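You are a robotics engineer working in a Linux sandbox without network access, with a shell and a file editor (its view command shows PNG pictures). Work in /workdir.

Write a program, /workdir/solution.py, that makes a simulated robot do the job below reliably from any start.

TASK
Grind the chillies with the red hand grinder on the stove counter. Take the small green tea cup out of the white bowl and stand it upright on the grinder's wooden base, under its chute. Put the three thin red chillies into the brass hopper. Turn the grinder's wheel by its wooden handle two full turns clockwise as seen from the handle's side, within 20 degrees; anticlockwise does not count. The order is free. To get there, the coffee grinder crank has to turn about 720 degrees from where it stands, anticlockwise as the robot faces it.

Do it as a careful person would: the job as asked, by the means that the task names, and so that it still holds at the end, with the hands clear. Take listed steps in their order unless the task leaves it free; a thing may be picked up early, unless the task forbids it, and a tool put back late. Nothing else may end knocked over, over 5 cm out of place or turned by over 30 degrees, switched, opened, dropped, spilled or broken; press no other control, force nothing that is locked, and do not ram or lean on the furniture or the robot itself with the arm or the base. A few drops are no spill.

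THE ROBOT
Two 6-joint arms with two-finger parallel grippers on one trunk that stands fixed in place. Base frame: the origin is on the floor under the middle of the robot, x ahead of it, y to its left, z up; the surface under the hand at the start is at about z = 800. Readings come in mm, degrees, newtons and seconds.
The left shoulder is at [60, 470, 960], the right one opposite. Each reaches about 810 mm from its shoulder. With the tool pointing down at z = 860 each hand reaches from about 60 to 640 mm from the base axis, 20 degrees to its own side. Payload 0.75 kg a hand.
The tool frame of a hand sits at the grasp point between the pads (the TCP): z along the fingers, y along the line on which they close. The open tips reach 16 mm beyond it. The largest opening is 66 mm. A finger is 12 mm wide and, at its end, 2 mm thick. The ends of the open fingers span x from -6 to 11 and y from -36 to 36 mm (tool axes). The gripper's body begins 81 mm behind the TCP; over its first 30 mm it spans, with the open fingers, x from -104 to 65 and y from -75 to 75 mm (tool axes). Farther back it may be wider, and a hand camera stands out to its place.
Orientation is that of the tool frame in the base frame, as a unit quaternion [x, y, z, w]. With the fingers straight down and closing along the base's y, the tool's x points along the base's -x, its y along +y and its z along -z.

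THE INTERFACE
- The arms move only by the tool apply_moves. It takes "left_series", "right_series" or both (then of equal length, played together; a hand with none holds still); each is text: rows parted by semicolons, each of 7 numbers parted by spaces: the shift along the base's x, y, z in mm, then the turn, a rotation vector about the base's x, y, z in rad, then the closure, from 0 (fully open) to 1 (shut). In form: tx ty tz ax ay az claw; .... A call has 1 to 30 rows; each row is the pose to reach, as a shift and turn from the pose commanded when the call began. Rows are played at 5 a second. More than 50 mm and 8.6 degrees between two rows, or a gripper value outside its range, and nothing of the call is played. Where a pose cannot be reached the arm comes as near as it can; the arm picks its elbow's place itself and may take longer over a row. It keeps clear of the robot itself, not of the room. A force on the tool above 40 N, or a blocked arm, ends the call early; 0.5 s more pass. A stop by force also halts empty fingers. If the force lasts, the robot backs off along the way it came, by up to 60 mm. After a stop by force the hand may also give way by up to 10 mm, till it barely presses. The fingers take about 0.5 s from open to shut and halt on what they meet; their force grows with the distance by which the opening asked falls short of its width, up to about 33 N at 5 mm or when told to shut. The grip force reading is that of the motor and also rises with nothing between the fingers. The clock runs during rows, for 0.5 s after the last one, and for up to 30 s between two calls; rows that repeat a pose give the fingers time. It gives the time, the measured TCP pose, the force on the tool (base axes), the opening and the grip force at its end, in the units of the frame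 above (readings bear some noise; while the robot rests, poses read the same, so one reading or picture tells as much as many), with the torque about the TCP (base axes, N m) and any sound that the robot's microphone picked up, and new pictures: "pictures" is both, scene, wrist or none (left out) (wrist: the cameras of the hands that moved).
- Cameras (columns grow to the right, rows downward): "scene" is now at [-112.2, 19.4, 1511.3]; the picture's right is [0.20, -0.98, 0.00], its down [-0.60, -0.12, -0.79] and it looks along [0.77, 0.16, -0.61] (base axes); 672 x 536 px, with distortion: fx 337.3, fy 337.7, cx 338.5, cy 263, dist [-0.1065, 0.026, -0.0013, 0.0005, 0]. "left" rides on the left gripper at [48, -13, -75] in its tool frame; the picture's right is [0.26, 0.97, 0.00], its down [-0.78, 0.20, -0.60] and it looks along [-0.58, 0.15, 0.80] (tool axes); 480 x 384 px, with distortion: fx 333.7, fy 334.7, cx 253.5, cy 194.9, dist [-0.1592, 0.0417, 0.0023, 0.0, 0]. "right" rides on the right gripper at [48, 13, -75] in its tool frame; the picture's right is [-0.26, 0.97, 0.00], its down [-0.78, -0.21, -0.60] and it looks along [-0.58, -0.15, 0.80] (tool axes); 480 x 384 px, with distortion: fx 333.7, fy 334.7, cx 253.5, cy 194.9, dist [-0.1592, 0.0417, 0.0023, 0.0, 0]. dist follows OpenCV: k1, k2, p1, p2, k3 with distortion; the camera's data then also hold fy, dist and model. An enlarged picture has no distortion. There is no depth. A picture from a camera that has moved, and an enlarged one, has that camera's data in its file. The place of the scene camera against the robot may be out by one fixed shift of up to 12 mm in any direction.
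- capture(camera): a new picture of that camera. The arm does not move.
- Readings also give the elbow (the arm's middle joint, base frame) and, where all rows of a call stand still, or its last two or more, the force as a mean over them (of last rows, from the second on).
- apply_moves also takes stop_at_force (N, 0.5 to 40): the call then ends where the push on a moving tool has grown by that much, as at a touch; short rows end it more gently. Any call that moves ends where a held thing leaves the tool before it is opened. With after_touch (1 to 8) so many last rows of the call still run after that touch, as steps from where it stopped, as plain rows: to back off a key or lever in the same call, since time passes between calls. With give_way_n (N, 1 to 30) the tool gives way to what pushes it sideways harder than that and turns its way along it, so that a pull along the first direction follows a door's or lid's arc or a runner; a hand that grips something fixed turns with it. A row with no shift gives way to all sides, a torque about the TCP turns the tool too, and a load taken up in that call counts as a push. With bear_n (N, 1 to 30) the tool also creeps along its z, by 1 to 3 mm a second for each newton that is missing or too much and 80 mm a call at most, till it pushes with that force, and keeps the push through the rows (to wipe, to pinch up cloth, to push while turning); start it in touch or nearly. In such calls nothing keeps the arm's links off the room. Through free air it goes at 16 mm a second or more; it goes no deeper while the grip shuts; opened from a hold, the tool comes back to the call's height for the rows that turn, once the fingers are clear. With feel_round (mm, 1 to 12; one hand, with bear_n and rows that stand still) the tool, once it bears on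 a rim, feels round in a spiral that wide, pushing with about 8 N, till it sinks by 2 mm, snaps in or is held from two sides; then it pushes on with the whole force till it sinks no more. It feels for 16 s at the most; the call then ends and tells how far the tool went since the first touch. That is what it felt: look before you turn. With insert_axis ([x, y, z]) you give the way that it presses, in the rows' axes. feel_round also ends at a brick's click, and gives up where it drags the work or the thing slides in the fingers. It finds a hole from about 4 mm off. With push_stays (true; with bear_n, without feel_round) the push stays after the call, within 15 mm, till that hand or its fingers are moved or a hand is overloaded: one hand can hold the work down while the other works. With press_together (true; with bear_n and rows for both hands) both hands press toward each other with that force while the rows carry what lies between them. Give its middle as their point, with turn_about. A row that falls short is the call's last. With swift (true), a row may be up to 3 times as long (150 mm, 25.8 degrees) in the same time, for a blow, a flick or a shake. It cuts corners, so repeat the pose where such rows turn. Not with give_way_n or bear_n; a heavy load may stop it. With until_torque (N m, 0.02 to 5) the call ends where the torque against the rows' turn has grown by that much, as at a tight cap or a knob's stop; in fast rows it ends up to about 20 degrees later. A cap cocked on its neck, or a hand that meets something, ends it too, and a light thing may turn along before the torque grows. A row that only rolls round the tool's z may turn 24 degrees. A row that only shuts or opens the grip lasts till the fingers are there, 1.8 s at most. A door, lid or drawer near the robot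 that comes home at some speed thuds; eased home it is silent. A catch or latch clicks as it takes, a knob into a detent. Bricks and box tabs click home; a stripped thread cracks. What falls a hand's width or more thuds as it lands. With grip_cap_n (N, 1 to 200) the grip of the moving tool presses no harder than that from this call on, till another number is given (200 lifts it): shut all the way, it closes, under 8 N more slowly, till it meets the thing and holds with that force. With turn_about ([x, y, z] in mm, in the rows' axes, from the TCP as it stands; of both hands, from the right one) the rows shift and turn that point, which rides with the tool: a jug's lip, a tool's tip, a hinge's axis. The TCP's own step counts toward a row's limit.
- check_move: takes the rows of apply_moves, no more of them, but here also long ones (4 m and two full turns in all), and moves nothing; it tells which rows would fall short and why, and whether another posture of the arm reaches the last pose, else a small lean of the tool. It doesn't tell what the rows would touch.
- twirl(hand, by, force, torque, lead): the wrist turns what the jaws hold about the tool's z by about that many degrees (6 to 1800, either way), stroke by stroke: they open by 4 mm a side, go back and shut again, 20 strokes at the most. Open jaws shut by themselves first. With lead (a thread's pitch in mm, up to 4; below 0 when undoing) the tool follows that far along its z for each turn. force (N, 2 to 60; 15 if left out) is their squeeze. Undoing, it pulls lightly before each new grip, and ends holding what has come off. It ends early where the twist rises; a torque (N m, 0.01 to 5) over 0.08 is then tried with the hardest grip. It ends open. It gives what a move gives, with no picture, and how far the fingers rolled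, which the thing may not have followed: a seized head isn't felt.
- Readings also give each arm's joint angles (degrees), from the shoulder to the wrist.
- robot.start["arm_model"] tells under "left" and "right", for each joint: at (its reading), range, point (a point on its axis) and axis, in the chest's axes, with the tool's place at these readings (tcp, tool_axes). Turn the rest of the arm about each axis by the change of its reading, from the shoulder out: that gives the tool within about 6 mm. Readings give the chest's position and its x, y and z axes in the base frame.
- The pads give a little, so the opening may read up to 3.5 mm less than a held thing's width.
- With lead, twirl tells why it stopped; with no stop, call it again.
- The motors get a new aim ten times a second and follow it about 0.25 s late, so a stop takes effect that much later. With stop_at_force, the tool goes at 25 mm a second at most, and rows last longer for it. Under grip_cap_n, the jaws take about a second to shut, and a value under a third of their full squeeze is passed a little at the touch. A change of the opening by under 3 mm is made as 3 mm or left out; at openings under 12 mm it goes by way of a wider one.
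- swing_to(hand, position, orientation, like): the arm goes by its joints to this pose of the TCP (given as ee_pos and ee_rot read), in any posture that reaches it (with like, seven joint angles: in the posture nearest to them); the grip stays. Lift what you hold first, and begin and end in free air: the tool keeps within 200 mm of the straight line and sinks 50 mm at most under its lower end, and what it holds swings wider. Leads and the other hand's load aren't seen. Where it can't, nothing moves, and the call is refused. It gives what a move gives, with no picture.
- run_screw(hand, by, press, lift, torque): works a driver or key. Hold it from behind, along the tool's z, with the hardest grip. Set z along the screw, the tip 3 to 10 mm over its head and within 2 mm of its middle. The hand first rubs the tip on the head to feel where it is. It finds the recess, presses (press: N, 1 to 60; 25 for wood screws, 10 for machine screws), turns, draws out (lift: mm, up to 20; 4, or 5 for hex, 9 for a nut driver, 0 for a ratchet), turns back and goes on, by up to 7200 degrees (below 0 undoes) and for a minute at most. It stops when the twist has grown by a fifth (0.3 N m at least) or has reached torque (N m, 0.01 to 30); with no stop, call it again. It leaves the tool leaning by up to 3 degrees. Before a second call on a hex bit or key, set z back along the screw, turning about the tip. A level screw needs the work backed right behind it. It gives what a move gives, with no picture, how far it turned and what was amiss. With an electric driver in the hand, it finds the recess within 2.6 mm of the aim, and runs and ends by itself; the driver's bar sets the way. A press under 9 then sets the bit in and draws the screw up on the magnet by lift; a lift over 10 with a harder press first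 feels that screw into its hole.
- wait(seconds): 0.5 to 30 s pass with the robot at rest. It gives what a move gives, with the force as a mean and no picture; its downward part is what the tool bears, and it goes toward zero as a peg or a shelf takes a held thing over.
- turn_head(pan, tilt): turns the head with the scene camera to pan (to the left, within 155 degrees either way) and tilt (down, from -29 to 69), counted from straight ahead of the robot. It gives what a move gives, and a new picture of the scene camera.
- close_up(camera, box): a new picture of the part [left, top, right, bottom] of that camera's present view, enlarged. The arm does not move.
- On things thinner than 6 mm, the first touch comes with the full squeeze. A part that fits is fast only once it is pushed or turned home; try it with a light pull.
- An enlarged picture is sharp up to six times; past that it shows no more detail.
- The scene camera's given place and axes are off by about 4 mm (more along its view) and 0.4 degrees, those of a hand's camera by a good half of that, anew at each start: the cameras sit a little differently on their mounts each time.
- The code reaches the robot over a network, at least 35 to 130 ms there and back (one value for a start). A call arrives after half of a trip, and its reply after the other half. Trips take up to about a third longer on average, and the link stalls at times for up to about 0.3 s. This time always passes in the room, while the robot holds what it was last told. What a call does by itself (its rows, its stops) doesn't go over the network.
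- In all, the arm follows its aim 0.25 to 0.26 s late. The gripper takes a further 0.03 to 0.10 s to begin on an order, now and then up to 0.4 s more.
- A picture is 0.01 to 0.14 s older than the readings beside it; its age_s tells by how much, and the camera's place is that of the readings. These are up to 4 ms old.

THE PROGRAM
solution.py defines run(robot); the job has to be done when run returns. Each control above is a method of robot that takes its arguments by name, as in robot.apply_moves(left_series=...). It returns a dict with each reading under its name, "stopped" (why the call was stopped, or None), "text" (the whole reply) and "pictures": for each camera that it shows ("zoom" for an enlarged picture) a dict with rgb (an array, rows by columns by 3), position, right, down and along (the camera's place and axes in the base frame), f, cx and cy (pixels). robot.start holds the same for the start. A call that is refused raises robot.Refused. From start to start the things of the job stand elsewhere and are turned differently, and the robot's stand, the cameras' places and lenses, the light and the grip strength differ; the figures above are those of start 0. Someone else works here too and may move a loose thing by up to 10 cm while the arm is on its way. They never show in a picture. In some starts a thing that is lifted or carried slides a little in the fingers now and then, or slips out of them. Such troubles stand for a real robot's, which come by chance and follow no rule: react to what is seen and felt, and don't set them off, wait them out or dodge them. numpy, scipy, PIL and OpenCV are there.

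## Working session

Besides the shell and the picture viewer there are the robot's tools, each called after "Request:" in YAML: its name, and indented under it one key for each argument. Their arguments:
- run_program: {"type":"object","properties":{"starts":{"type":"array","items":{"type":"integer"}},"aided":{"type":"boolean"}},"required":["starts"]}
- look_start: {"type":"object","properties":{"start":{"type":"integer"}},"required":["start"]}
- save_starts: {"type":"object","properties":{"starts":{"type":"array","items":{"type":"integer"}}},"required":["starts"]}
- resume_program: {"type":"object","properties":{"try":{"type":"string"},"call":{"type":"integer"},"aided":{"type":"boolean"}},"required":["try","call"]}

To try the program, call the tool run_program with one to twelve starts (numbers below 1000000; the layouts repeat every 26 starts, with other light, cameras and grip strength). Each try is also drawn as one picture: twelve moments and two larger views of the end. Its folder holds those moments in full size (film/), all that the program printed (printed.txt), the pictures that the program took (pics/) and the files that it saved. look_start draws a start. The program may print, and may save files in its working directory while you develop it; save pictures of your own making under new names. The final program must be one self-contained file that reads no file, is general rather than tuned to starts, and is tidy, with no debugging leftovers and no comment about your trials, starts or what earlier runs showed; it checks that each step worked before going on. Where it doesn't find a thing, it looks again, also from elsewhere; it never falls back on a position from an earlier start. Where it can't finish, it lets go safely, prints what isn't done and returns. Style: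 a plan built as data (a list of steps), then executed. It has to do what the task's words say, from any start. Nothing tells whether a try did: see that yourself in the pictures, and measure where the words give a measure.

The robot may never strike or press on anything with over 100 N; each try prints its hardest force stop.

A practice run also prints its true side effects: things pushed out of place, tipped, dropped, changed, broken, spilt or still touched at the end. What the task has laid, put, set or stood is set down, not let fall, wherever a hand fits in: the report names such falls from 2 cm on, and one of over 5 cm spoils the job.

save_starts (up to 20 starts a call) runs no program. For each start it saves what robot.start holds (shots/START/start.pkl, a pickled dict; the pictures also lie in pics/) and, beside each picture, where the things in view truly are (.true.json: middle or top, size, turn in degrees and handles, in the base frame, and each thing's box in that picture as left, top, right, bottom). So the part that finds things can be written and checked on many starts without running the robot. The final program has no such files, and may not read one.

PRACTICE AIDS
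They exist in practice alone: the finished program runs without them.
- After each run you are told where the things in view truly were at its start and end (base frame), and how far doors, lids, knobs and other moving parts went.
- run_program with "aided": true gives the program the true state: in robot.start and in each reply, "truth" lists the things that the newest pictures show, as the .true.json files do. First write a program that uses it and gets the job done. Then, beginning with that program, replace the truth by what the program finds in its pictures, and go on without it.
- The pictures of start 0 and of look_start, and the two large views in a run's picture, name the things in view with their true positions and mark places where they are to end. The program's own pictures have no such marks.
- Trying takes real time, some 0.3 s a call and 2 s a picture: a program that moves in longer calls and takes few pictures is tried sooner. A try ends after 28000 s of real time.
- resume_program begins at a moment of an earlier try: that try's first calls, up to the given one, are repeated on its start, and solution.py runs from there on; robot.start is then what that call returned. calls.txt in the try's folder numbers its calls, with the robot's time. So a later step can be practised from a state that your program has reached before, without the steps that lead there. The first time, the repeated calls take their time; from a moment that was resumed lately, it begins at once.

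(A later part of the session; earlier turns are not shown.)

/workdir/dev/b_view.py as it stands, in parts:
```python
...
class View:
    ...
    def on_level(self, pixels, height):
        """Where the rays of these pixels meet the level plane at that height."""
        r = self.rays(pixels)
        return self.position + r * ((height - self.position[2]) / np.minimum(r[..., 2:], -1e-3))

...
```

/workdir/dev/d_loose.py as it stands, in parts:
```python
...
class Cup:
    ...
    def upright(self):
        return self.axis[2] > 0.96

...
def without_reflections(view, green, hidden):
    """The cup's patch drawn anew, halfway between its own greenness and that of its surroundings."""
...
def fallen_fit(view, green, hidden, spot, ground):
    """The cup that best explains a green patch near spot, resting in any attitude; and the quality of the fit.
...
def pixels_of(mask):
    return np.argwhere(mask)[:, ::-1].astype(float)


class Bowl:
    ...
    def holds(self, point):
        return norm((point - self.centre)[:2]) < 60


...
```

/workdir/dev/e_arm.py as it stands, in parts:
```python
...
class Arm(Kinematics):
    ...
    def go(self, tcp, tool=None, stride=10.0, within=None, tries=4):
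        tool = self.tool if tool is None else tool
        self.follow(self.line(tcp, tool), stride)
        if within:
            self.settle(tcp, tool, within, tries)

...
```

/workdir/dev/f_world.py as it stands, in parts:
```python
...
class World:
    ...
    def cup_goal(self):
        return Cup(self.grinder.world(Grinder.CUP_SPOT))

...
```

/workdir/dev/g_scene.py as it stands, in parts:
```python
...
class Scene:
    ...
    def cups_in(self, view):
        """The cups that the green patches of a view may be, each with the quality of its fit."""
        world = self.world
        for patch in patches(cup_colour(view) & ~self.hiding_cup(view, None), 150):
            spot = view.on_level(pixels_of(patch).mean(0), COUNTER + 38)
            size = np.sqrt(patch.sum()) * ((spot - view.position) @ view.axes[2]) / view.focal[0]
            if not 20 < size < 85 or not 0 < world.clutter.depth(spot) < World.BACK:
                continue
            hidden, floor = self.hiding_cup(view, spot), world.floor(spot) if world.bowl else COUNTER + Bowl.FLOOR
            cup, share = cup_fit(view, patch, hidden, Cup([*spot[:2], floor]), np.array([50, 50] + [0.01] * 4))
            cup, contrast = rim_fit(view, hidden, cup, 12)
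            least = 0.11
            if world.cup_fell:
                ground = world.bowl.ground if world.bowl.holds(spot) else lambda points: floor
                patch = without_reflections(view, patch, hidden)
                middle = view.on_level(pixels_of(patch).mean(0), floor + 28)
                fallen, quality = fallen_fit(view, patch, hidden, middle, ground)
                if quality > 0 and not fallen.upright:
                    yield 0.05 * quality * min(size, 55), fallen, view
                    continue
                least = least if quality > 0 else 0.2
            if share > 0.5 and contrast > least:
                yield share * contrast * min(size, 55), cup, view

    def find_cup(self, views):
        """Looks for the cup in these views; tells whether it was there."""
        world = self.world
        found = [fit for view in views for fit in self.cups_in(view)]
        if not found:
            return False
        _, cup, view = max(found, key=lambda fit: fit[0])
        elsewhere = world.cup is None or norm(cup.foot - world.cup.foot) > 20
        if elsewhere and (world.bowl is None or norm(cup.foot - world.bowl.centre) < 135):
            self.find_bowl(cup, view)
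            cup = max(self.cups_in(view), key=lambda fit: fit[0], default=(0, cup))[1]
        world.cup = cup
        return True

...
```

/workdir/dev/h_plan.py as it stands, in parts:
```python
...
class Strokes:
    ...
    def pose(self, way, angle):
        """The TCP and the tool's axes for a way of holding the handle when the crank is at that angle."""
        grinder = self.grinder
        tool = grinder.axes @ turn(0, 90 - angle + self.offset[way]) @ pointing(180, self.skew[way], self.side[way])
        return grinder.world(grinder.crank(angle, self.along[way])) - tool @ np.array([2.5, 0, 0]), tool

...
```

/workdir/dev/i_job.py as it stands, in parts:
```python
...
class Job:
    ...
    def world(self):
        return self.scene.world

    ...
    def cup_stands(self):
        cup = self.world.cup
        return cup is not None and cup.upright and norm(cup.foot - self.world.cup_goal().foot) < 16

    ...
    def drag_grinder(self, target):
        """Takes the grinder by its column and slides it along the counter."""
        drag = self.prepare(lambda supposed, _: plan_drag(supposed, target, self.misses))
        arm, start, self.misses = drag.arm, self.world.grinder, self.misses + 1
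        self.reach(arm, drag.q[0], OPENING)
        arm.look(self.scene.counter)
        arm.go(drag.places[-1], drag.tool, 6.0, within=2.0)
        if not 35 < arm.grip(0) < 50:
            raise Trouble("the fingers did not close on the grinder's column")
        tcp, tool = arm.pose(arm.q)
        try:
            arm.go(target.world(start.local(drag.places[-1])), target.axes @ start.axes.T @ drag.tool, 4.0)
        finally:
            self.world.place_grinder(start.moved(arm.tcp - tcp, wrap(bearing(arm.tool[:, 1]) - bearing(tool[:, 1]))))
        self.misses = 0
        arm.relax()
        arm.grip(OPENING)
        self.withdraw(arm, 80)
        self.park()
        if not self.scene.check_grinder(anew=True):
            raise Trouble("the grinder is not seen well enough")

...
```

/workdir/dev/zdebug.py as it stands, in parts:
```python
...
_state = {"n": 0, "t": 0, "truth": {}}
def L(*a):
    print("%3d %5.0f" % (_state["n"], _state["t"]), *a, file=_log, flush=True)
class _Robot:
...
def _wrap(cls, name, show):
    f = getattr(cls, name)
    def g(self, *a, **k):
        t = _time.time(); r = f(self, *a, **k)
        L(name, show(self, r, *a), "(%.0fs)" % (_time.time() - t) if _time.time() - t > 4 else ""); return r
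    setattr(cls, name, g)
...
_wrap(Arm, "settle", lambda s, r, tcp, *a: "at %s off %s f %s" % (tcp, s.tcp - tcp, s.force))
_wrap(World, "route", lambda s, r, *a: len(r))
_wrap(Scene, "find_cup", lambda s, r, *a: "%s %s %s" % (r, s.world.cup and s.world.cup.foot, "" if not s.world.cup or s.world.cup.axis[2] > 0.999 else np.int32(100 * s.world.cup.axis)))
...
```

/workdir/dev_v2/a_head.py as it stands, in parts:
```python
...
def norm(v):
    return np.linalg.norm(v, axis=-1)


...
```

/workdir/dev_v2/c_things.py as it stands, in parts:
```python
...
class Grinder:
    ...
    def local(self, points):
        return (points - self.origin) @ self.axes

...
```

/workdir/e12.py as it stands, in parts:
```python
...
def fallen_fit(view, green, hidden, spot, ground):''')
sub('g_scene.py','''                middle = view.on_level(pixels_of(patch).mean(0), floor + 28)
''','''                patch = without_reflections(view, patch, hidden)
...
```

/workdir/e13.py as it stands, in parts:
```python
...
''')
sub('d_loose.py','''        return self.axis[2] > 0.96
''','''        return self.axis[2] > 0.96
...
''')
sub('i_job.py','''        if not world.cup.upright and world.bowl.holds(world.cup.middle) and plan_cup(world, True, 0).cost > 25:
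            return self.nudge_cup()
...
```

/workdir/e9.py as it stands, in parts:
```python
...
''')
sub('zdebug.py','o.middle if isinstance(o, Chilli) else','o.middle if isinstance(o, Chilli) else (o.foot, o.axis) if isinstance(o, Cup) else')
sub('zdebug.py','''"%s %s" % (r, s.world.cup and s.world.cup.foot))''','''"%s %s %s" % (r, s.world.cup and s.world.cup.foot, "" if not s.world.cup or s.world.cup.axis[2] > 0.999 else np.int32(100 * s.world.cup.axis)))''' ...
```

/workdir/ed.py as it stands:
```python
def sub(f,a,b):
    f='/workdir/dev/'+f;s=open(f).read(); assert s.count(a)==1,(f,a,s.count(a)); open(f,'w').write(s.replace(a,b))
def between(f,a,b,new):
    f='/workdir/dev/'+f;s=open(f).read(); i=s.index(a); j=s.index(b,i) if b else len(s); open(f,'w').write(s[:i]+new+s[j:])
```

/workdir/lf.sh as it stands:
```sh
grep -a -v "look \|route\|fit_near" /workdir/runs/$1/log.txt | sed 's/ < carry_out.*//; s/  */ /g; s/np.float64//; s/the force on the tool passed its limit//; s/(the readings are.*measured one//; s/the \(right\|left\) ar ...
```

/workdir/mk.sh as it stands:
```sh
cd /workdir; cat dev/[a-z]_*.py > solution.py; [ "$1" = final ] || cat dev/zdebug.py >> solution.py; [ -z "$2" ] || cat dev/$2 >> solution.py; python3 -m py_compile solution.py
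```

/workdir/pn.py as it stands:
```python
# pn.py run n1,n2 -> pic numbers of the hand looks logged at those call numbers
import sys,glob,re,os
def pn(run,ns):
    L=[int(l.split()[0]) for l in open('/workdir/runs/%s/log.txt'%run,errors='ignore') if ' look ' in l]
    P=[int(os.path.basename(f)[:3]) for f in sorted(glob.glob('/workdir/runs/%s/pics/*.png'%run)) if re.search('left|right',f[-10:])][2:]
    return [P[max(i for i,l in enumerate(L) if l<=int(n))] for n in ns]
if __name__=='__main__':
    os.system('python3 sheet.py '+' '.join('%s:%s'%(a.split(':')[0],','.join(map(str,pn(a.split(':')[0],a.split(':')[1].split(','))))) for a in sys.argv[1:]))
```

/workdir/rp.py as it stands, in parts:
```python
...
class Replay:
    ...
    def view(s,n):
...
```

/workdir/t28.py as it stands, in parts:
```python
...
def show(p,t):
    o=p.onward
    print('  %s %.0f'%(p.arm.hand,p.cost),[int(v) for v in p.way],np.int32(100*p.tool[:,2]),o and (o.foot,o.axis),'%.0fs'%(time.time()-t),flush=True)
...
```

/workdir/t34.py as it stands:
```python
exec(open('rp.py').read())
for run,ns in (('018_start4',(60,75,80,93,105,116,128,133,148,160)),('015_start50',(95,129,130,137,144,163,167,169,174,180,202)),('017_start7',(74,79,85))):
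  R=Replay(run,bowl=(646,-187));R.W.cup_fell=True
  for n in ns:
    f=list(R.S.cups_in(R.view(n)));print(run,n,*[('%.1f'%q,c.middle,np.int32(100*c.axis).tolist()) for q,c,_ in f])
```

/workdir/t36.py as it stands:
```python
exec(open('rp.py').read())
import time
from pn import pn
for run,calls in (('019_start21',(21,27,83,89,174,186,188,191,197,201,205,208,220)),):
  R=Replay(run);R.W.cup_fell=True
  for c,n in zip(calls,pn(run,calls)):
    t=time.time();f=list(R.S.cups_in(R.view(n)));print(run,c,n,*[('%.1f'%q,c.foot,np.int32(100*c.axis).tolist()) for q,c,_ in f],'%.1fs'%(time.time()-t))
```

```bash
cd /workdir && python3 - <<'E'
exec(open('ed.py').read())
between('g_scene.py','''            least = 0.11
''','''    def find_cup''','''            if world.cup_fell:
                ground = world.bowl.ground if world.bowl.holds(spot) else lambda points: floor
                patch = without_reflections(view, patch, hidden)
                middle = view.on_level(pixels_of(patch).mean(0), floor + 28)
                fallen, quality = fallen_fit(view, patch, hidden, middle, ground)
                if quality > 0 and not fallen.upright:
                    yield 0.05 * quality * min(size, 55), fallen, view
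                    share *= quality < 1.3
            if share > 0.5 and contrast > 0.11:
                yield share * contrast * min(size, 55), cup, view

''')
sub('d_loose.py','return self.axis[2] > 0.96','return self.axis[2] > 0.975')
E
python3 t34.py; python3 t36.py
```

```text
018_start4 60 ('2.6', array([ 673.4, -111.1,  840.1]), [-16, 88, 44])
018_start4 75 ('2.1', array([ 673.9, -109.7,  839.2]), [-20, 85, 47])
018_start4 80 ('3.7', array([ 671.6, -112.5,  838.4]), [-13, 88, 44])
018_start4 93 ('4.2', array([ 671.6, -113. ,  839.3]), [-14, 88, 43])
018_start4 105 ('1.8', array([ 673.5, -110.7,  839.2]), [-18, 86, 45])
018_start4 116 ('0.8', array([ 676.9, -112.4,  838.1]), [-20, 87, 43])
018_start4 128 ('0.8', array([ 676.5, -112.7,  839. ]), [-20, 88, 41])
018_start4 133 ('4.5', array([ 671.6, -113.7,  840.2]), [-14, 92, 34])
018_start4 148 ('4.2', array([ 671.7, -113.6,  839. ]), [-14, 90, 39])
018_start4 160 ('3.6', array([ 671.3, -112.4,  838.5]), [-14, 88, 44])
015_start50 95 ('11.0', array([ 693.7, -224.3,  841.1]), [-51, -19, 83])
015_start50 129 ('3.1', array([ 663.7, -263.6,  836.5]), [0, 0, 99])
015_start50 130 ('2.8', array([ 682.6, -249.5,  843.5]), [57, 81, 1])
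015_start50 137 ('3.8', array([ 686.6, -242.8,  842. ]), [58, -67, 45])
015_start50 144 ('3.8', array([ 686.4, -242.7,  842.1]), [59, -67, 44])
015_start50 163 ('7.1', array([ 700.8, -232.8,  842.3]), [-15, -92, 33])
015_start50 167 ('6.6', array([ 700.6, -232.6,  842.1]), [-15, -92, 34])
015_start50 169 ('8.1', array([ 700.3, -233.4,  841.7]), [-15, -92, 35])
015_start50 174 ('7.0', array([ 700.5, -232.7,  842. ]), [-14, -93, 33])
015_start50 180 ('5.0', array([ 701.1, -232.3,  840.5]), [-14, -92, 34])
015_start50 202 ('1.8', array([ 699. , -250.7,  845.6]), [-90, -30, 28]) ('13.0', array([ 694.1, -257.1,  836.5]), [0, 0, 99])
017_start7 74 ('9.0', array([ 651.8, -186.5,  839.2]), [-58, -74, 31])
017_start7 79
017_start7 85
019_start21 21 26 ('7.7', array([664.5, -86.5, 814. ]), [0, 0, 99]) 0.3s
019_start21 27 33 0.3s
019_start21 83 101 ('13.2', array([695.3, -88.3, 814. ]), [0, 0, 99]) 0.3s
019_start21 89 108 ('12.9', array([695.4, -87.7, 814. ]), [0, 0, 99]) 0.3s
019_start21 174 203 ('10.0', array([693.8, -70.7, 821.2]), [-27, -17, 94]) 0.3s
019_start21 186 217 ('4.1', array([693.2, -69. , 819.8]), [-26, -23, 93]) 0.3s
019_start21 188 219 ('9.4', array([696.3, -68.2, 821.6]), [-32, -24, 91]) 0.3s
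019_start21 191 223 ('3.9', array([694.4, -69.4, 820.3]), [-29, -21, 93]) 0.4s
019_start21 197 228 0.0s
019_start21 201 232 ('8.1', array([697. , -90.4, 822.5]), [-32, 29, 89]) 0.3s
019_start21 205 238 ('10.6', array([693.5, -69.6, 819.8]), [-27, -21, 93]) 0.3s
019_start21 208 241 ('9.2', array([691. , -69.8, 818.9]), [-17, -20, 96]) 0.3s
019_start21 220 254 ('10.8', array([472.6,  86.7, 818. ]), [0, 0, 99]) 0.3s
```

```bash
cd /workdir && python3 - <<'E'
exec(open('ed.py').read())
sub('i_job.py','self.world.cup_goal().foot) < 16','self.world.cup_goal().foot) < 13')
E
sh mk.sh
```

```text
(no output)
```

Request:
run_program:
  starts: [29,30,31,34,37,38,58]

```text
start 29: the program ran to its end; ended at 509 s after 225 calls; force stops 0; side effects: none; picture: runs/020_start29/film.png
truly, at the start (base frame, mm): tea cup middle [635.0, -86.0, 837.0], turned -90.0 degrees; coffee grinder chute top [351.0, 42.0, 818.0], turned -47.0 degrees; chilli middle [438.0, -254.0, 805.0], turned -79.0 degrees; coffee grinder middle [389.0, 77.0, 936.0], turned -47.0 degrees; chilli middle [527.0, 239.0, 805.0], turned 168.0 degrees; chilli middle [404.0, -123.0, 805.0], turned 89.0 degrees; coffee grinder crank middle [442.0, 46.0, 962.0], turned to 0.1 degrees (shut 0.0, open 360.0); hob right zone button middle [600.0, 490.0, 860.0], slid to -0.0 (shut 0.0, open 2.0); annatto oil bottle middle [660.0, -485.0, 918.0], turned -90.0 degrees; hob plus button middle [600.0, 620.0, 860.0], slid to -0.0 (shut 0.0, open 2.0)
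truly, at the end (base frame, mm): tea cup middle [359.0, 39.0, 841.0], turned -135.0 degrees; coffee grinder chute top [351.0, 42.0, 818.0], turned -47.0 degrees; chilli middle [420.0, 117.0, 1030.0], turned -122.0 degrees; coffee grinder middle [389.0, 77.0, 936.0], turned -47.0 degrees; chilli middle [409.0, 98.0, 1017.0], turned 169.0 degrees; chilli middle [429.0, 117.0, 1034.0], turned -129.0 degrees; coffee grinder crank middle [442.0, 46.0, 962.0], turned to -719.0 degrees (shut 0.0, open 360.0); hob right zone button middle [600.0, 490.0, 860.0], slid to -0.0 (shut 0.0, open 2.0); annatto oil bottle middle [660.0, -485.0, 918.0], turned -90.0 degrees
truly, parts that move: coffee grinder crank turns from 0 (shut) to 360 (open) degrees: 0.1 at the start, -719 to 0.1 on the way, -719 at the end; hob right zone button slides from 0 (shut) to 2 (open) mm: -0 at the start, -0 to -0 on the way, -0 at the end; hob plus button slides from 0 (shut) to 2 (open) mm: -0 at the start, -0 to -0 on the way, -0 at the end
Done: put the chillies into the hopper.
Done: stand the cup under the chute.
Done: turn the wheel twice.
Done: put the grinder back.
Done: draw the hands back.

start 30: the program ran to its end; ended at 513 s after 249 calls; force stops 0; side effects: none; picture: runs/020_start30/film.png
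truly, at the start (base frame, mm): tea cup middle [685.0, -136.0, 837.0], turned -90.0 degrees; coffee grinder chute top [468.0, 30.0, 818.0], turned -90.0 degrees; chilli middle [581.0, -315.0, 805.0], turned 109.0 degrees; coffee grinder middle [520.0, 30.0, 936.0], turned -90.0 degrees; chilli middle [557.0, 251.0, 805.0], turned 51.0 degrees; chilli middle [539.0, -199.0, 805.0], turned 66.0 degrees; coffee grinder crank middle [537.0, -29.0, 962.0], turned to 0.1 degrees (shut 0.0, open 360.0)
truly, at the end (base frame, mm): tea cup middle [476.0, 29.0, 841.0], turned -155.0 degrees; coffee grinder chute top [467.0, 30.0, 818.0], turned -90.0 degrees; chilli middle [570.0, 10.0, 1034.0], turned 139.0 degrees; coffee grinder middle [519.0, 29.0, 936.0], turned -90.0 degrees; chilli middle [569.0, 25.0, 1028.0], turned 153.0 degrees; coffee grinder crank middle [536.0, -30.0, 961.0], turned to -716.9 degrees (shut 0.0, open 360.0)
truly, parts that move: coffee grinder crank turns from 0 (shut) to 360 (open) degrees: 0.1 at the start, -716.9 to 2.5 on the way, -716.9 at the end; hob right zone button slides from 0 (shut) to 2 (open) mm: -0 at the start, -0 to -0 on the way, -0 at the end; hob plus button slides from 0 (shut) to 2 (open) mm: -0 at the start, -0 to -0 on the way, -0 at the end; kettle lid turns from 0 (shut) to 82 (open) degrees: -0 at the start, -0 to -0 on the way, -0 at the end
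While trying to put the chillies into the hopper: the left arm was stopped: stopped in row 6 (left hand): the held thing left the tool; the commanded pose is now the measured one.
Done: put the chillies into the hopper.
Done: stand the cup under the chute.
Done: turn the wheel twice.
Done: put the grinder back.
Done: draw the hands back.

start 31: the program ran to its end; ended at 600 s after 272 calls; force stops 0; side effects: none; picture: runs/020_start31/film.png
truly, at the start (base frame, mm): tea cup middle [635.0, -186.0, 837.0], turned -90.0 degrees; coffee grinder chute top [387.0, -41.0, 818.0], turned -30.0 degrees; chilli middle [481.0, -355.0, 805.0], turned 155.0 degrees; coffee grinder middle [413.0, 4.0, 936.0], turned -30.0 degrees; chilli middle [552.0, 175.0, 805.0], turned 43.0 degrees; chilli middle [374.0, -263.0, 805.0], turned 128.0 degrees; coffee grinder crank middle [473.0, -11.0, 962.0], turned to 0.1 degrees (shut 0.0, open 360.0); hob plus button middle [600.0, 520.0, 860.0], slid to -0.0 (shut 0.0, open 2.0); hob right zone button middle [600.0, 390.0, 860.0], slid to -0.0 (shut 0.0, open 2.0); hob power button middle [600.0, 590.0, 860.0], slid to -0.0 (shut 0.0, open 2.0)
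truly, at the end (base frame, mm): tea cup middle [358.0, -60.0, 841.0], turned -164.0 degrees; chilli middle [405.0, 15.0, 1018.0], turned -124.0 degrees; coffee grinder middle [389.0, -13.0, 936.0], turned -33.0 degrees; chilli middle [411.0, 10.0, 1018.0], turned -131.0 degrees; coffee grinder crank middle [448.0, -31.0, 962.0], turned to -717.6 degrees (shut 0.0, open 360.0); hob plus button middle [600.0, 520.0, 860.0], slid to -0.0 (shut 0.0, open 2.0); hob right zone button middle [600.0, 390.0, 860.0], slid to -0.0 (shut 0.0, open 2.0); hob power button middle [600.0, 590.0, 860.0], slid to -0.0 (shut 0.0, open 2.0)
truly, parts that move: coffee grinder crank turns from 0 (shut) to 360 (open) degrees: 0.1 at the start, -718.2 to 0.3 on the way, -717.6 at the end; hob plus button slides from 0 (shut) to 2 (open) mm: -0 at the start, -0 to -0 on the way, -0 at the end; hob right zone button slides from 0 (shut) to 2 (open) mm: -0 at the start, -0 to -0 on the way, -0 at the end; hob power button slides from 0 (shut) to 2 (open) mm: -0 at the start, -0 to -0 on the way, -0 at the end
Done: put the chillies into the hopper.
Done: stand the cup under the chute.
Done: turn the wheel twice.
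Done: put the grinder back.
Done: draw the hands back.

start 34: the program ran to its end; ended at 412 s after 178 calls; force stops 0; side effects: none; picture: runs/020_start34/film.png
truly, at the start (base frame, mm): tea cup middle [635.0, -136.0, 837.0], turned -90.0 degrees; coffee grinder chute top [418.0, 30.0, 818.0], turned -90.0 degrees; chilli middle [432.0, -191.0, 805.0], turned 10.0 degrees; coffee grinder middle [470.0, 30.0, 936.0], turned -90.0 degrees; chilli middle [483.0, 136.0, 805.0], turned -140.0 degrees; chilli middle [371.0, -94.0, 805.0], turned 33.0 degrees; coffee grinder crank middle [487.0, -29.0, 962.0], turned to 0.1 degrees (shut 0.0, open 360.0); hob right zone button middle [600.0, 440.0, 860.0], slid to -0.0 (shut 0.0, open 2.0); hob plus button middle [600.0, 570.0, 860.0], slid to -0.0 (shut 0.0, open 2.0); annatto oil bottle middle [660.0, -535.0, 918.0], turned -90.0 degrees
truly, at the end (base frame, mm): tea cup middle [420.0, 28.0, 841.0], turned -137.0 degrees; coffee grinder chute top [418.0, 30.0, 818.0], turned -90.0 degrees; chilli middle [520.0, 46.0, 1033.0], turned -138.0 degrees; coffee grinder middle [470.0, 30.0, 936.0], turned -90.0 degrees; chilli middle [501.0, 29.0, 1017.0], turned 125.0 degrees; chilli middle [513.0, 40.0, 1034.0], turned -137.0 degrees; coffee grinder crank middle [487.0, -30.0, 961.0], turned to -716.4 degrees (shut 0.0, open 360.0); hob right zone button middle [600.0, 440.0, 860.0], slid to -0.0 (shut 0.0, open 2.0); hob plus button middle [600.0, 570.0, 860.0], slid to -0.0 (shut 0.0, open 2.0)
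truly, parts that move: coffee grinder crank turns from 0 (shut) to 360 (open) degrees: 0.1 at the start, -716.4 to 0.8 on the way, -716.4 at the end; hob right zone button slides from 0 (shut) to 2 (open) mm: -0 at the start, -0 to -0 on the way, -0 at the end; hob plus button slides from 0 (shut) to 2 (open) mm: -0 at the start, -0 to -0 on the way, -0 at the end; hob power button slides from 0 (shut) to 2 (open) mm: -0 at the start, -0 to -0 on the way, -0 at the end
Done: put the chillies into the hopper.
Done: stand the cup under the chute.
Done: turn the wheel twice.
Done: put the grinder back.
Done: draw the hands back.

start 37: the program ran to its end; ended at 402 s after 188 calls; force stops 0; side effects: chilli was let fall 3 cm into its place; picture: runs/020_start37/film.png
truly, at the start (base frame, mm): tea cup middle [635.0, -186.0, 837.0], turned -90.0 degrees; coffee grinder chute top [452.0, 23.0, 818.0], turned -98.0 degrees; chilli middle [462.0, -351.0, 805.0], turned -45.0 degrees; coffee grinder middle [503.0, 15.0, 936.0], turned -98.0 degrees; chilli middle [525.0, 161.0, 805.0], turned 114.0 degrees; chilli middle [367.0, -228.0, 805.0], turned 111.0 degrees; coffee grinder crank middle [512.0, -46.0, 962.0], turned to 0.1 degrees (shut 0.0, open 360.0); hob plus button middle [600.0, 520.0, 860.0], slid to -0.0 (shut 0.0, open 2.0); hob right zone button middle [600.0, 390.0, 860.0], slid to -0.0 (shut 0.0, open 2.0); hob power button middle [600.0, 590.0, 860.0], slid to -0.0 (shut 0.0, open 2.0)
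truly, at the end (base frame, mm): tea cup middle [457.0, 21.0, 841.0], turned -171.0 degrees; coffee grinder chute top [452.0, 23.0, 818.0], turned -98.0 degrees; chilli middle [532.0, 14.0, 1016.0], turned -108.0 degrees; coffee grinder middle [503.0, 15.0, 936.0], turned -98.0 degrees; chilli middle [529.0, 5.0, 1021.0], turned 133.0 degrees; chilli middle [541.0, 12.0, 1018.0], turned -116.0 degrees; coffee grinder crank middle [512.0, -46.0, 961.0], turned to -716.7 degrees (shut 0.0, open 360.0); hob plus button middle [600.0, 520.0, 860.0], slid to -0.0 (shut 0.0, open 2.0); hob right zone button middle [600.0, 390.0, 860.0], slid to -0.0 (shut 0.0, open 2.0); hob power button middle [600.0, 590.0, 860.0], slid to -0.0 (shut 0.0, open 2.0)
truly, parts that move: coffee grinder crank turns from 0 (shut) to 360 (open) degrees: 0.1 at the start, -716.7 to 0.1 on the way, -716.7 at the end; hob plus button slides from 0 (shut) to 2 (open) mm: -0 at the start, -0 to -0 on the way, -0 at the end; hob right zone button slides from 0 (shut) to 2 (open) mm: -0 at the start, -0 to -0 on the way, -0 at the end; hob power button slides from 0 (shut) to 2 (open) mm: -0 at the start, -0 to -0 on the way, -0 at the end
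Done: put the chillies into the hopper.
Done: stand the cup under the chute.
Done: turn the wheel twice.
Done: put the grinder back.
Done: draw the hands back.

start 38: the program ran to its end; ended at 392 s after 180 calls; force stops 0; side effects: chilli was let fall 3 cm into its place; chilli was let fall 2 cm into its place; picture: runs/020_start38/film.png
truly, at the start (base frame, mm): tea cup middle [685.0, -236.0, 837.0], turned -90.0 degrees; coffee grinder chute top [458.0, -7.0, 818.0], turned -105.0 degrees; chilli middle [518.0, -207.0, 805.0], turned -64.0 degrees; coffee grinder middle [508.0, -21.0, 936.0], turned -105.0 degrees; chilli middle [571.0, 125.0, 805.0], turned -172.0 degrees; chilli middle [496.0, -283.0, 805.0], turned -163.0 degrees; coffee grinder crank middle [509.0, -83.0, 962.0], turned to 0.1 degrees (shut 0.0, open 360.0)
truly, at the end (base frame, mm): tea cup middle [463.0, -9.0, 841.0], turned -173.0 degrees; coffee grinder chute top [458.0, -7.0, 818.0], turned -105.0 degrees; coffee grinder middle [508.0, -21.0, 936.0], turned -105.0 degrees; chilli middle [528.0, -38.0, 1021.0], turned 166.0 degrees; coffee grinder crank middle [509.0, -83.0, 962.0], turned to -718.2 degrees (shut 0.0, open 360.0)
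truly, parts that move: coffee grinder crank turns from 0 (shut) to 360 (open) degrees: 0.1 at the start, -718.2 to 0.1 on the way, -718.2 at the end; hob right zone button slides from 0 (shut) to 2 (open) mm: -0 at the start, -0 to -0 on the way, -0 at the end; hob plus button slides from 0 (shut) to 2 (open) mm: -0 at the start, -0 to -0 on the way, -0 at the end; hob power button slides from 0 (shut) to 2 (open) mm: -0 at the start, -0 to -0 on the way, -0 at the end
While trying to find the wheel's handle: the wheel's handle is not to be seen.
Done: put the chillies into the hopper.
Done: stand the cup under the chute.
Done: turn the wheel twice.
Done: put the grinder back.
Done: draw the hands back.

start 58: the program ran to its end; ended at 709 s after 332 calls; force stops 0; side effects: none; picture: runs/020_start58/film.png
truly, at the start (base frame, mm): tea cup middle [685.0, -136.0, 837.0], turned -90.0 degrees; coffee grinder chute top [429.0, -60.0, 818.0], turned -9.0 degrees; chilli middle [452.0, -235.0, 805.0], turned -141.0 degrees; coffee grinder middle [437.0, -9.0, 936.0], turned -9.0 degrees; chilli middle [467.0, 150.0, 805.0], turned 105.0 degrees; chilli middle [473.0, -293.0, 805.0], turned -15.0 degrees; coffee grinder crank middle [499.0, -1.0, 962.0], turned to 0.1 degrees (shut 0.0, open 360.0)
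truly, at the end (base frame, mm): tea cup middle [402.0, -81.0, 841.0], turned -96.0 degrees; coffee grinder chute top [400.0, -79.0, 818.0], turned -12.0 degrees; chilli middle [427.0, 0.0, 1020.0], turned -118.0 degrees; coffee grinder middle [412.0, -28.0, 936.0], turned -12.0 degrees; chilli middle [418.0, 4.0, 1017.0], turned -122.0 degrees; coffee grinder crank middle [473.0, -24.0, 962.0], turned to -720.0 degrees (shut 0.0, open 360.0)
truly, parts that move: coffee grinder crank turns from 0 (shut) to 360 (open) degrees: 0.1 at the start, -720.3 to 0.3 on the way, -720 at the end; hob right zone button slides from 0 (shut) to 2 (open) mm: -0 at the start, -0 to -0 on the way, -0 at the end; hob plus button slides from 0 (shut) to 2 (open) mm: -0 at the start, -0 to -0 on the way, -0 at the end
Done: put the chillies into the hopper.
Done: stand the cup under the chute.
Done: turn the wheel twice.
Not done: put the grinder back.
Done: draw the hands back.
```

```bash
cd /workdir; sh lf.sh 020_start58 1 300 150 | grep -v "FORCE\|settle\|stroke\|grip\|find_chill" | head -70
```

```text
 10 1 find_cup True [ 687.2 -125.4 814. ] (10s)
 10 1 survey [440.6 0.5 800. ] -9.0 angle 1.6795644462108612 lift -11.1 jars [[737, 168, 1027], [831, -594, 1045], [727, -530, 1045]] bowl [ 684.4 -12
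 17 26 prepare right 7.5 way [0, 180, -18, 32] z [ 0 0 -100] at [ 456 -276 816] onward None (60s)
 33 60 prepare right 6.0 way [0, 180, -18, 32] z [ 0 0 -100] at [ 471 -211 816] onward None (5s)
 58 121 prepare left 7.4 way [-20, 0, -18, 32] z [ 9 -32 -93] at [473 146 816] onward None (63s)
 74 156 prepare right 13.0 way [40, 0, 39] z [ 58 25 -76] at [ 684 -126 859] onward None 
 79 169 find_cup True [ 685.9 -124.7 814. ] 
 85 176 find_cup True [ 684.7 -124.2 814. ] 
101 202 find_cup True [432.9 -51.9 818. ] 
109 207 find_cup True [432. -52. 818.] 
111 207 read_wheel True 1.8272493332624435 
111 207 prepare left 3.8 way [455] z [ 76 -61 -17] at [449 26 886] onward (array([375.6, -99.5, 800. ]), -9) 
129 271 prepare 117 r91:-15/30 r121:30/120 l161:-15/330 l211:-15/30 r271:15/210 r331:15/255 r401:0/330 r471:0/60 l521:-15/315 l571:-15/30 r631:15/210 
129 271 prepare 117 r91:-15/30 r121:30/120 l161:-15/330 l211:-15/30 r271:15/210 r331:15/255 r401:0/330 r471:0/60 l521:-15/315 l571:-15/30 r631:15/210 
254 593 read_wheel True 721.3161106705666 
254 593 prepare left 3.5 way [452] z [ 72 -59 -34] at [411 -52 885] onward (array([440.6, 0.5, 800. ]), -9) 
274 626 prepare left 3.1 way [406] z [ 69 -62 -34] at [425 6 885] onward (array([440.6, 0.5, 800. ]), -9) 
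291 653 prepare left 3.1 way [406] z [ 69 -62 -34] at [425 6 885] onward (array([440.6, 0.5, 800. ]), -9) 
308 680 prepare left 3.1 way [406] z [ 69 -62 -34] at [425 6 885] onward (array([440.6, 0.5, 800. ]), -9) 
332 707 find_cup True [403.6 -72.3 818. ] 
332 707 END
```

View /workdir/runs/020_start38/film.png

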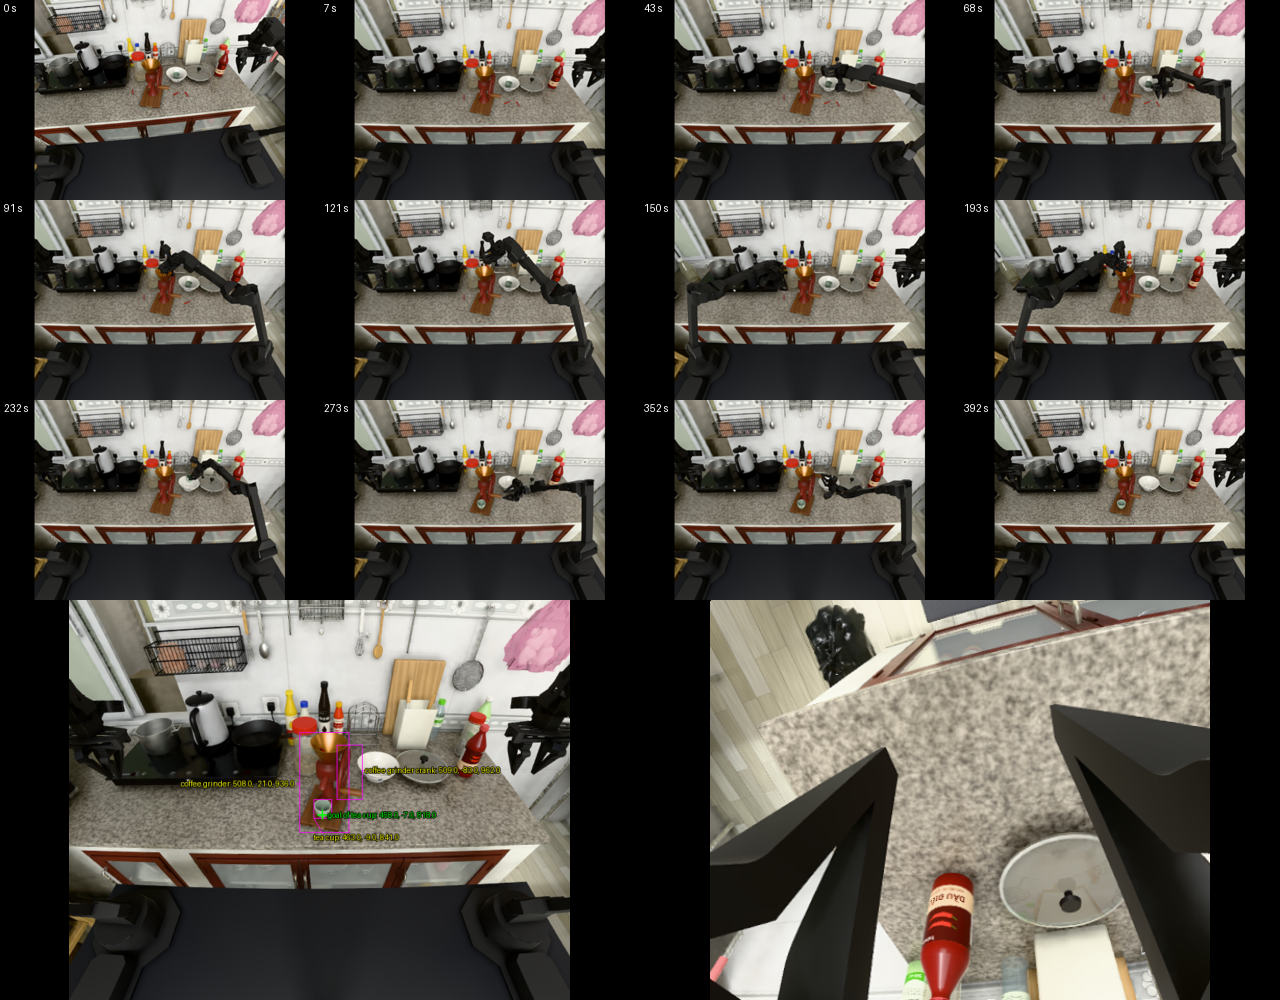

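```bash
cd /workdir && for r in 020_start58 020_start31; do grep -a "fit_near\|prepare.*onward (array\|FORCE\|TROUBLE\|survey" runs/$r/log.txt | sed 's/  */ /g' | cut -c1-130 | awk '{k=$4" "$5" "$6} {if ($3!="fit_near" || substr($5,1,4)!=p) print; if ($3=="fit_near") p=substr($5,1,4)}' | head -40; echo; done; sh lf.sh 020_start38 1 30 150 | head -12
```

```text
 10 1 survey [440.6 0.5 800. ] -9.0 angle 1.6795644462108612 lift -11.1 jars [[737, 168, 1027], [831, -594, 1045], [727, -530, 104
 19 34 fit_near 0.82 [440.7 0.5 800. ] -8.9 
 44 88 FORCE right [-16.3, -19.9, -14.7]
 68 147 FORCE left [-19.1, 19.3, -15.3]
 74 156 FORCE left [-19.8, 20.4, -16.7]
 83 175 FORCE right [-24.9, -14.0, 0.9]
 86 178 FORCE right [-27.7, -15.3, 0.4]
111 207 prepare left 3.8 way [455] z [ 76 -61 -17] at [449 26 886] onward (array([375.6, -99.5, 800. ]), -9) 
127 271 fit_near 0.76 [402.3 -78.3 800. ] -9.7 
136 297 FORCE right [-20.7, -19.4, -11.3]
141 307 FORCE right [26.3, 9.6, -7.2]
149 320 FORCE right [30.6, 14.0, -2.2]
154 334 FORCE left [-21.6, 18.0, -4.2]
164 353 FORCE left [-21.9, 17.1, -3.7]
174 386 FORCE right [-26.0, -15.8, -0.1]
185 412 FORCE right [-25.4, -12.9, -7.3]
196 441 FORCE right [-22.2, -14.3, -9.9]
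207 467 FORCE right [-24.6, -18.7, -10.4]
215 487 FORCE left [-22.0, 18.2, -3.6]
232 540 FORCE right [-24.6, -13.9, -0.4]
243 565 FORCE right [-26.1, -12.7, -6.8]
254 593 prepare left 3.5 way [452] z [ 72 -59 -34] at [411 -52 885] onward (array([440.6, 0.5, 800. ]), -9) 
265 615 FORCE left [3.5, -30.3, -10.6]
272 626 fit_near 0.79 [415.2 -19.3 800. ] -11.9 
274 626 prepare left 3.1 way [406] z [ 69 -62 -34] at [425 6 885] onward (array([440.6, 0.5, 800. ]), -9) 
291 653 prepare left 3.1 way [406] z [ 69 -62 -34] at [425 6 885] onward (array([440.6, 0.5, 800. ]), -9) 
308 680 prepare left 3.1 way [406] z [ 69 -62 -34] at [425 6 885] onward (array([440.6, 0.5, 800. ]), -9) 
316 696 FORCE left [2.1, -27.9, -11.7]

 10 1 survey [401.9 -1.9 800. ] -30.0 angle -1.190946877002716 lift -2.1 jars [[671, 101, 1027], [760, -664, 1045], [662, -602, 10
 20 45 fit_near 0.72 [401.9 -2. 800. ] -30.0 
 28 64 FORCE right [-17.2, -20.2, -15.8]
 35 79 FORCE right [19.8, 24.5, 14.9]
 37 84 fit_near 0.70 [402. -1.9 800. ] -30.0 
 45 103 FORCE right [-18.6, -20.7, -15.8]
 46 103 fit_near 0.73 [401.6 -1.8 800. ] -30.4 
 72 177 FORCE left [-15.7, 20.3, -15.9]
 93 222 fit_near 0.62 [402.6 -1.6 800. ] -30.0 
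102 239 fit_near 0.70 [401.8 -2. 800. ] -29.9 
110 239 prepare left 2.9 way [447] z [ 66 -66 -34] at [420 20 885] onward (array([ 336.9, -101.9, 800. ]), -30) 
115 279 fit_near 0.71 [402. -1.8 800. ] -29.9 
119 291 FORCE left [1.8, 28.6, 8.2]
126 302 fit_near 0.73 [365.8 -80.2 800. ] -30.1 
146 353 FORCE right [30.5, 15.9, 0.9]
152 369 FORCE right [-27.6, -15.0, 0.2]
160 387 FORCE right [-27.5, -15.6, -5.7]
162 390 FORCE right [-30.4, -14.8, -6.1]
177 430 FORCE right [-22.6, -12.9, -10.7]
187 455 FORCE right [-26.2, -16.4, 0.1]
189 458 FORCE right [29.0, 15.0, 0.4]
195 473 FORCE right [-27.3, -14.0, 0.5]
196 474 FORCE right [-26.2, -14.5, -2.1]
205 494 FORCE right [-29.6, -14.4, -5.1]
214 515 prepare left 2.8 way [432] z [ 46 -81 -34] at [383 -59 885] onward (array([401.9, -1.9, 800. ]), -30) 
222 533 FORCE left [3.6, -27.7, -11.5]
229 544 fit_near 0.70 [377.3 -19.9 800. ] -33.0 
231 544 prepare left 2.8 way [391] z [ 62 -69 -34] at [397 1 885] onward (array([401.9, -1.9, 800. ]), -30) 
248 571 prepare left 2.8 way [391] z [ 62 -69 -34] at [397 1 885] onward (array([401.9, -1.9, 800. ]), -30) 

 10 1 find_cup True [ 684. -227.5 814. ] (11s)
 10 1 find_chillies ['[ 519.4 -200.1] -63 True', '[567. 130.7] -171 True', '[ 499. -275.9] -163 True'] 
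 10 1 survey [508.6 -13.4 800. ] -104.9 angle None lift -4.2 jars [[728, 68, 1027], [834, -708, 1045], [729, -637, 1045]] bowl [ 681.2 -225.8 800. ] (
 26 46 FORCE right [-16.4, -17.9, -14.4]
 27 46 read_wheel False None (101s)
 27 46 TROUBLE the wheel's handle is not to be seen < find_handle
 30 53 read_wheel True -0.7154877185821533 (19s)
 30 53 prepare right 11.9 way [10, 180, -18, 32] z [-16 -4 -98] at [ 520 -269 816] onward None 
 37 70 settle at [ 524. -268.4 838.2] off [-0.5 -0.9 0.6] f [-18.5 -6.2 2.3] 
 38 72 settle at [ 520.3 -269.5 814.6] off [ 0.4 -0.3 0.9] f [4.7 1.1 5.7] 
 40 76 grip ('right', (0, 10), 7.3) (8s)
 42 84 FORCE right [-19.5, -20.4, -16.9]
```

```bash
cd /workdir && ls runs/020_start58; sed -n '263,268p' runs/020_start58/calls.txt | cut -c1-250; awk '$1>=258 && $1<=290' runs/020_start58/log.txt | sed 's/  */ /g' | cut -c1-140
```

```text
calls.txt
data.pkl
film
film.png
log.txt
pics
printed.txt
solution.py
263 608.8 s apply_moves
264 610.2 s apply_moves
265 615.2 s apply_moves
266 616.0 s swing_to
267 617.0 s apply_moves
268 619.3 s apply_moves
260 604 fit_near 0.77 [402.2 -78.2 800. ] -9.5 
261 604 look left sightings 5 err [ 1.7 6.6 -0.7 0. 0.2 -0.4 -0.9 0.7 3.2] nudge [-0.3 0. -0.1] 
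263 609 settle at [411.6 -52.3 885.9] off [-0.7 -1.2 -0.1] f [-6.8 14.4 6.3] 
264 610 grip ('left', (0,), 36.3) 
265 615 FORCE left [3.5, -30.3, -10.6]
267 617 grip ('left', (66.0,), 65.9) 
268 619 route 2 
272 626 fit_near 0.79 [415.2 -19.3 800. ] -11.9 
274 626 fit_near 0.79 [415.2 -19.2 800. ] -11.9 
274 626 prepare left 3.1 way [406] z [ 69 -62 -34] at [425 6 885] onward (array([440.6, 0.5, 800. ]), -9) 
274 626 route 2 
278 635 fit_near 0.78 [415.1 -19.3 800. ] -11.9 
279 635 look left sightings 5 err [ 1.7 6.6 -0.7 0. 0.2 -0.4 -0.9 0.7 3.2] nudge [-0.3 0. -0.1] 
280 638 settle at [425.6 6.4 885.9] off [-1.1 0.3 1.3] f [-8.9 12.3 3.1] 
281 640 grip ('left', (0,), 36.3) 
284 644 grip ('left', (66.0,), 65.9) 
285 646 route 2 
289 653 fit_near 0.80 [415.2 -19.2 800. ] -12.0 
```

```bash
cd /workdir && python3 - <<'E'
exec(open('ed.py').read())
sub('i_job.py','''        tcp, tool = arm.pose(arm.q)
        try:
            arm.go(target.world(start.local(drag.places[-1])), target.axes @ start.axes.T @ drag.tool, 4.0)
''','''        tcp, tool = arm.pose(arm.q)
        place, turned = target.world(start.local(drag.places[-1])), target.axes @ start.axes.T @ drag.tool
        try:
            arm.go(place, turned, 4.0)
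            short = (place - arm.tcp) * (1, 1, 0)
            arm.go(place + short * min(1.0, 35 / norm(short)), turned, 4.0)
''')
sub('i_job.py','''        """Takes the grinder by its column and slides it along the counter."""''','''        """Takes the grinder by its column and slides it along the counter, aiming beyond by what the soft arm lags."""''')
sub('zdebug.py','''_wrap(World, "route"''','''_wrap(World, "place_grinder", lambda s, r, g: "%s %.1f" % (g.origin, g.yaw) if s is _state["job"].world else None)
_wrap(World, "route"''')
sub('zdebug.py','''        L(name, show(self, r, *a), "(%.0fs)" % (_time.time() - t) if _time.time() - t > 4 else ""); return r''','''        m = show(self, r, *a)
        if m is not None: L(name, m, "(%.0fs)" % (_time.time() - t) if _time.time() - t > 4 else "")
        return r''')
E
python3 pn.py 020_start38:14,18,22,27,30; python3 - <<'E'
import glob
print(sorted(glob.glob('/workdir/runs/020_start38/pics/*.png'))[:34:1][-22:])
E
```

```text
['/workdir/runs/020_start38/pics/010_zoom.png', '/workdir/runs/020_start38/pics/012_zoom.png', '/workdir/runs/020_start38/pics/016_right.png', '/workdir/runs/020_start38/pics/018_right.png', '/workdir/runs/020_start38/pics/022_right.png', '/workdir/runs/020_start38/pics/027_right.png', '/workdir/runs/020_start38/pics/030_right.png', '/workdir/runs/020_start38/pics/032_right.png', '/workdir/runs/020_start38/pics/033_zoom.png', '/workdir/runs/020_start38/pics/036_right.png', '/workdir/runs/020_start38/pics/041_zoom.png', '/workdir/runs/020_start38/pics/042_right.png', '/workdir/runs/020_start38/pics/053_zoom.png', '/workdir/runs/020_start38/pics/054_right.png', '/workdir/runs/020_start38/pics/065_zoom.png', '/workdir/runs/020_start38/pics/066_right.png', '/workdir/runs/020_start38/pics/077_zoom.png',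 '/workdir/runs/020_start38/pics/078_right.png', '/workdir/runs/020_start38/pics/088_left.png', '/workdir/runs/020_start38/pics/091_left.png', '/workdir/runs/020_start38/pics/095_left.png', '/workdir/runs/020_start38/pics/098_zoom.png']
```

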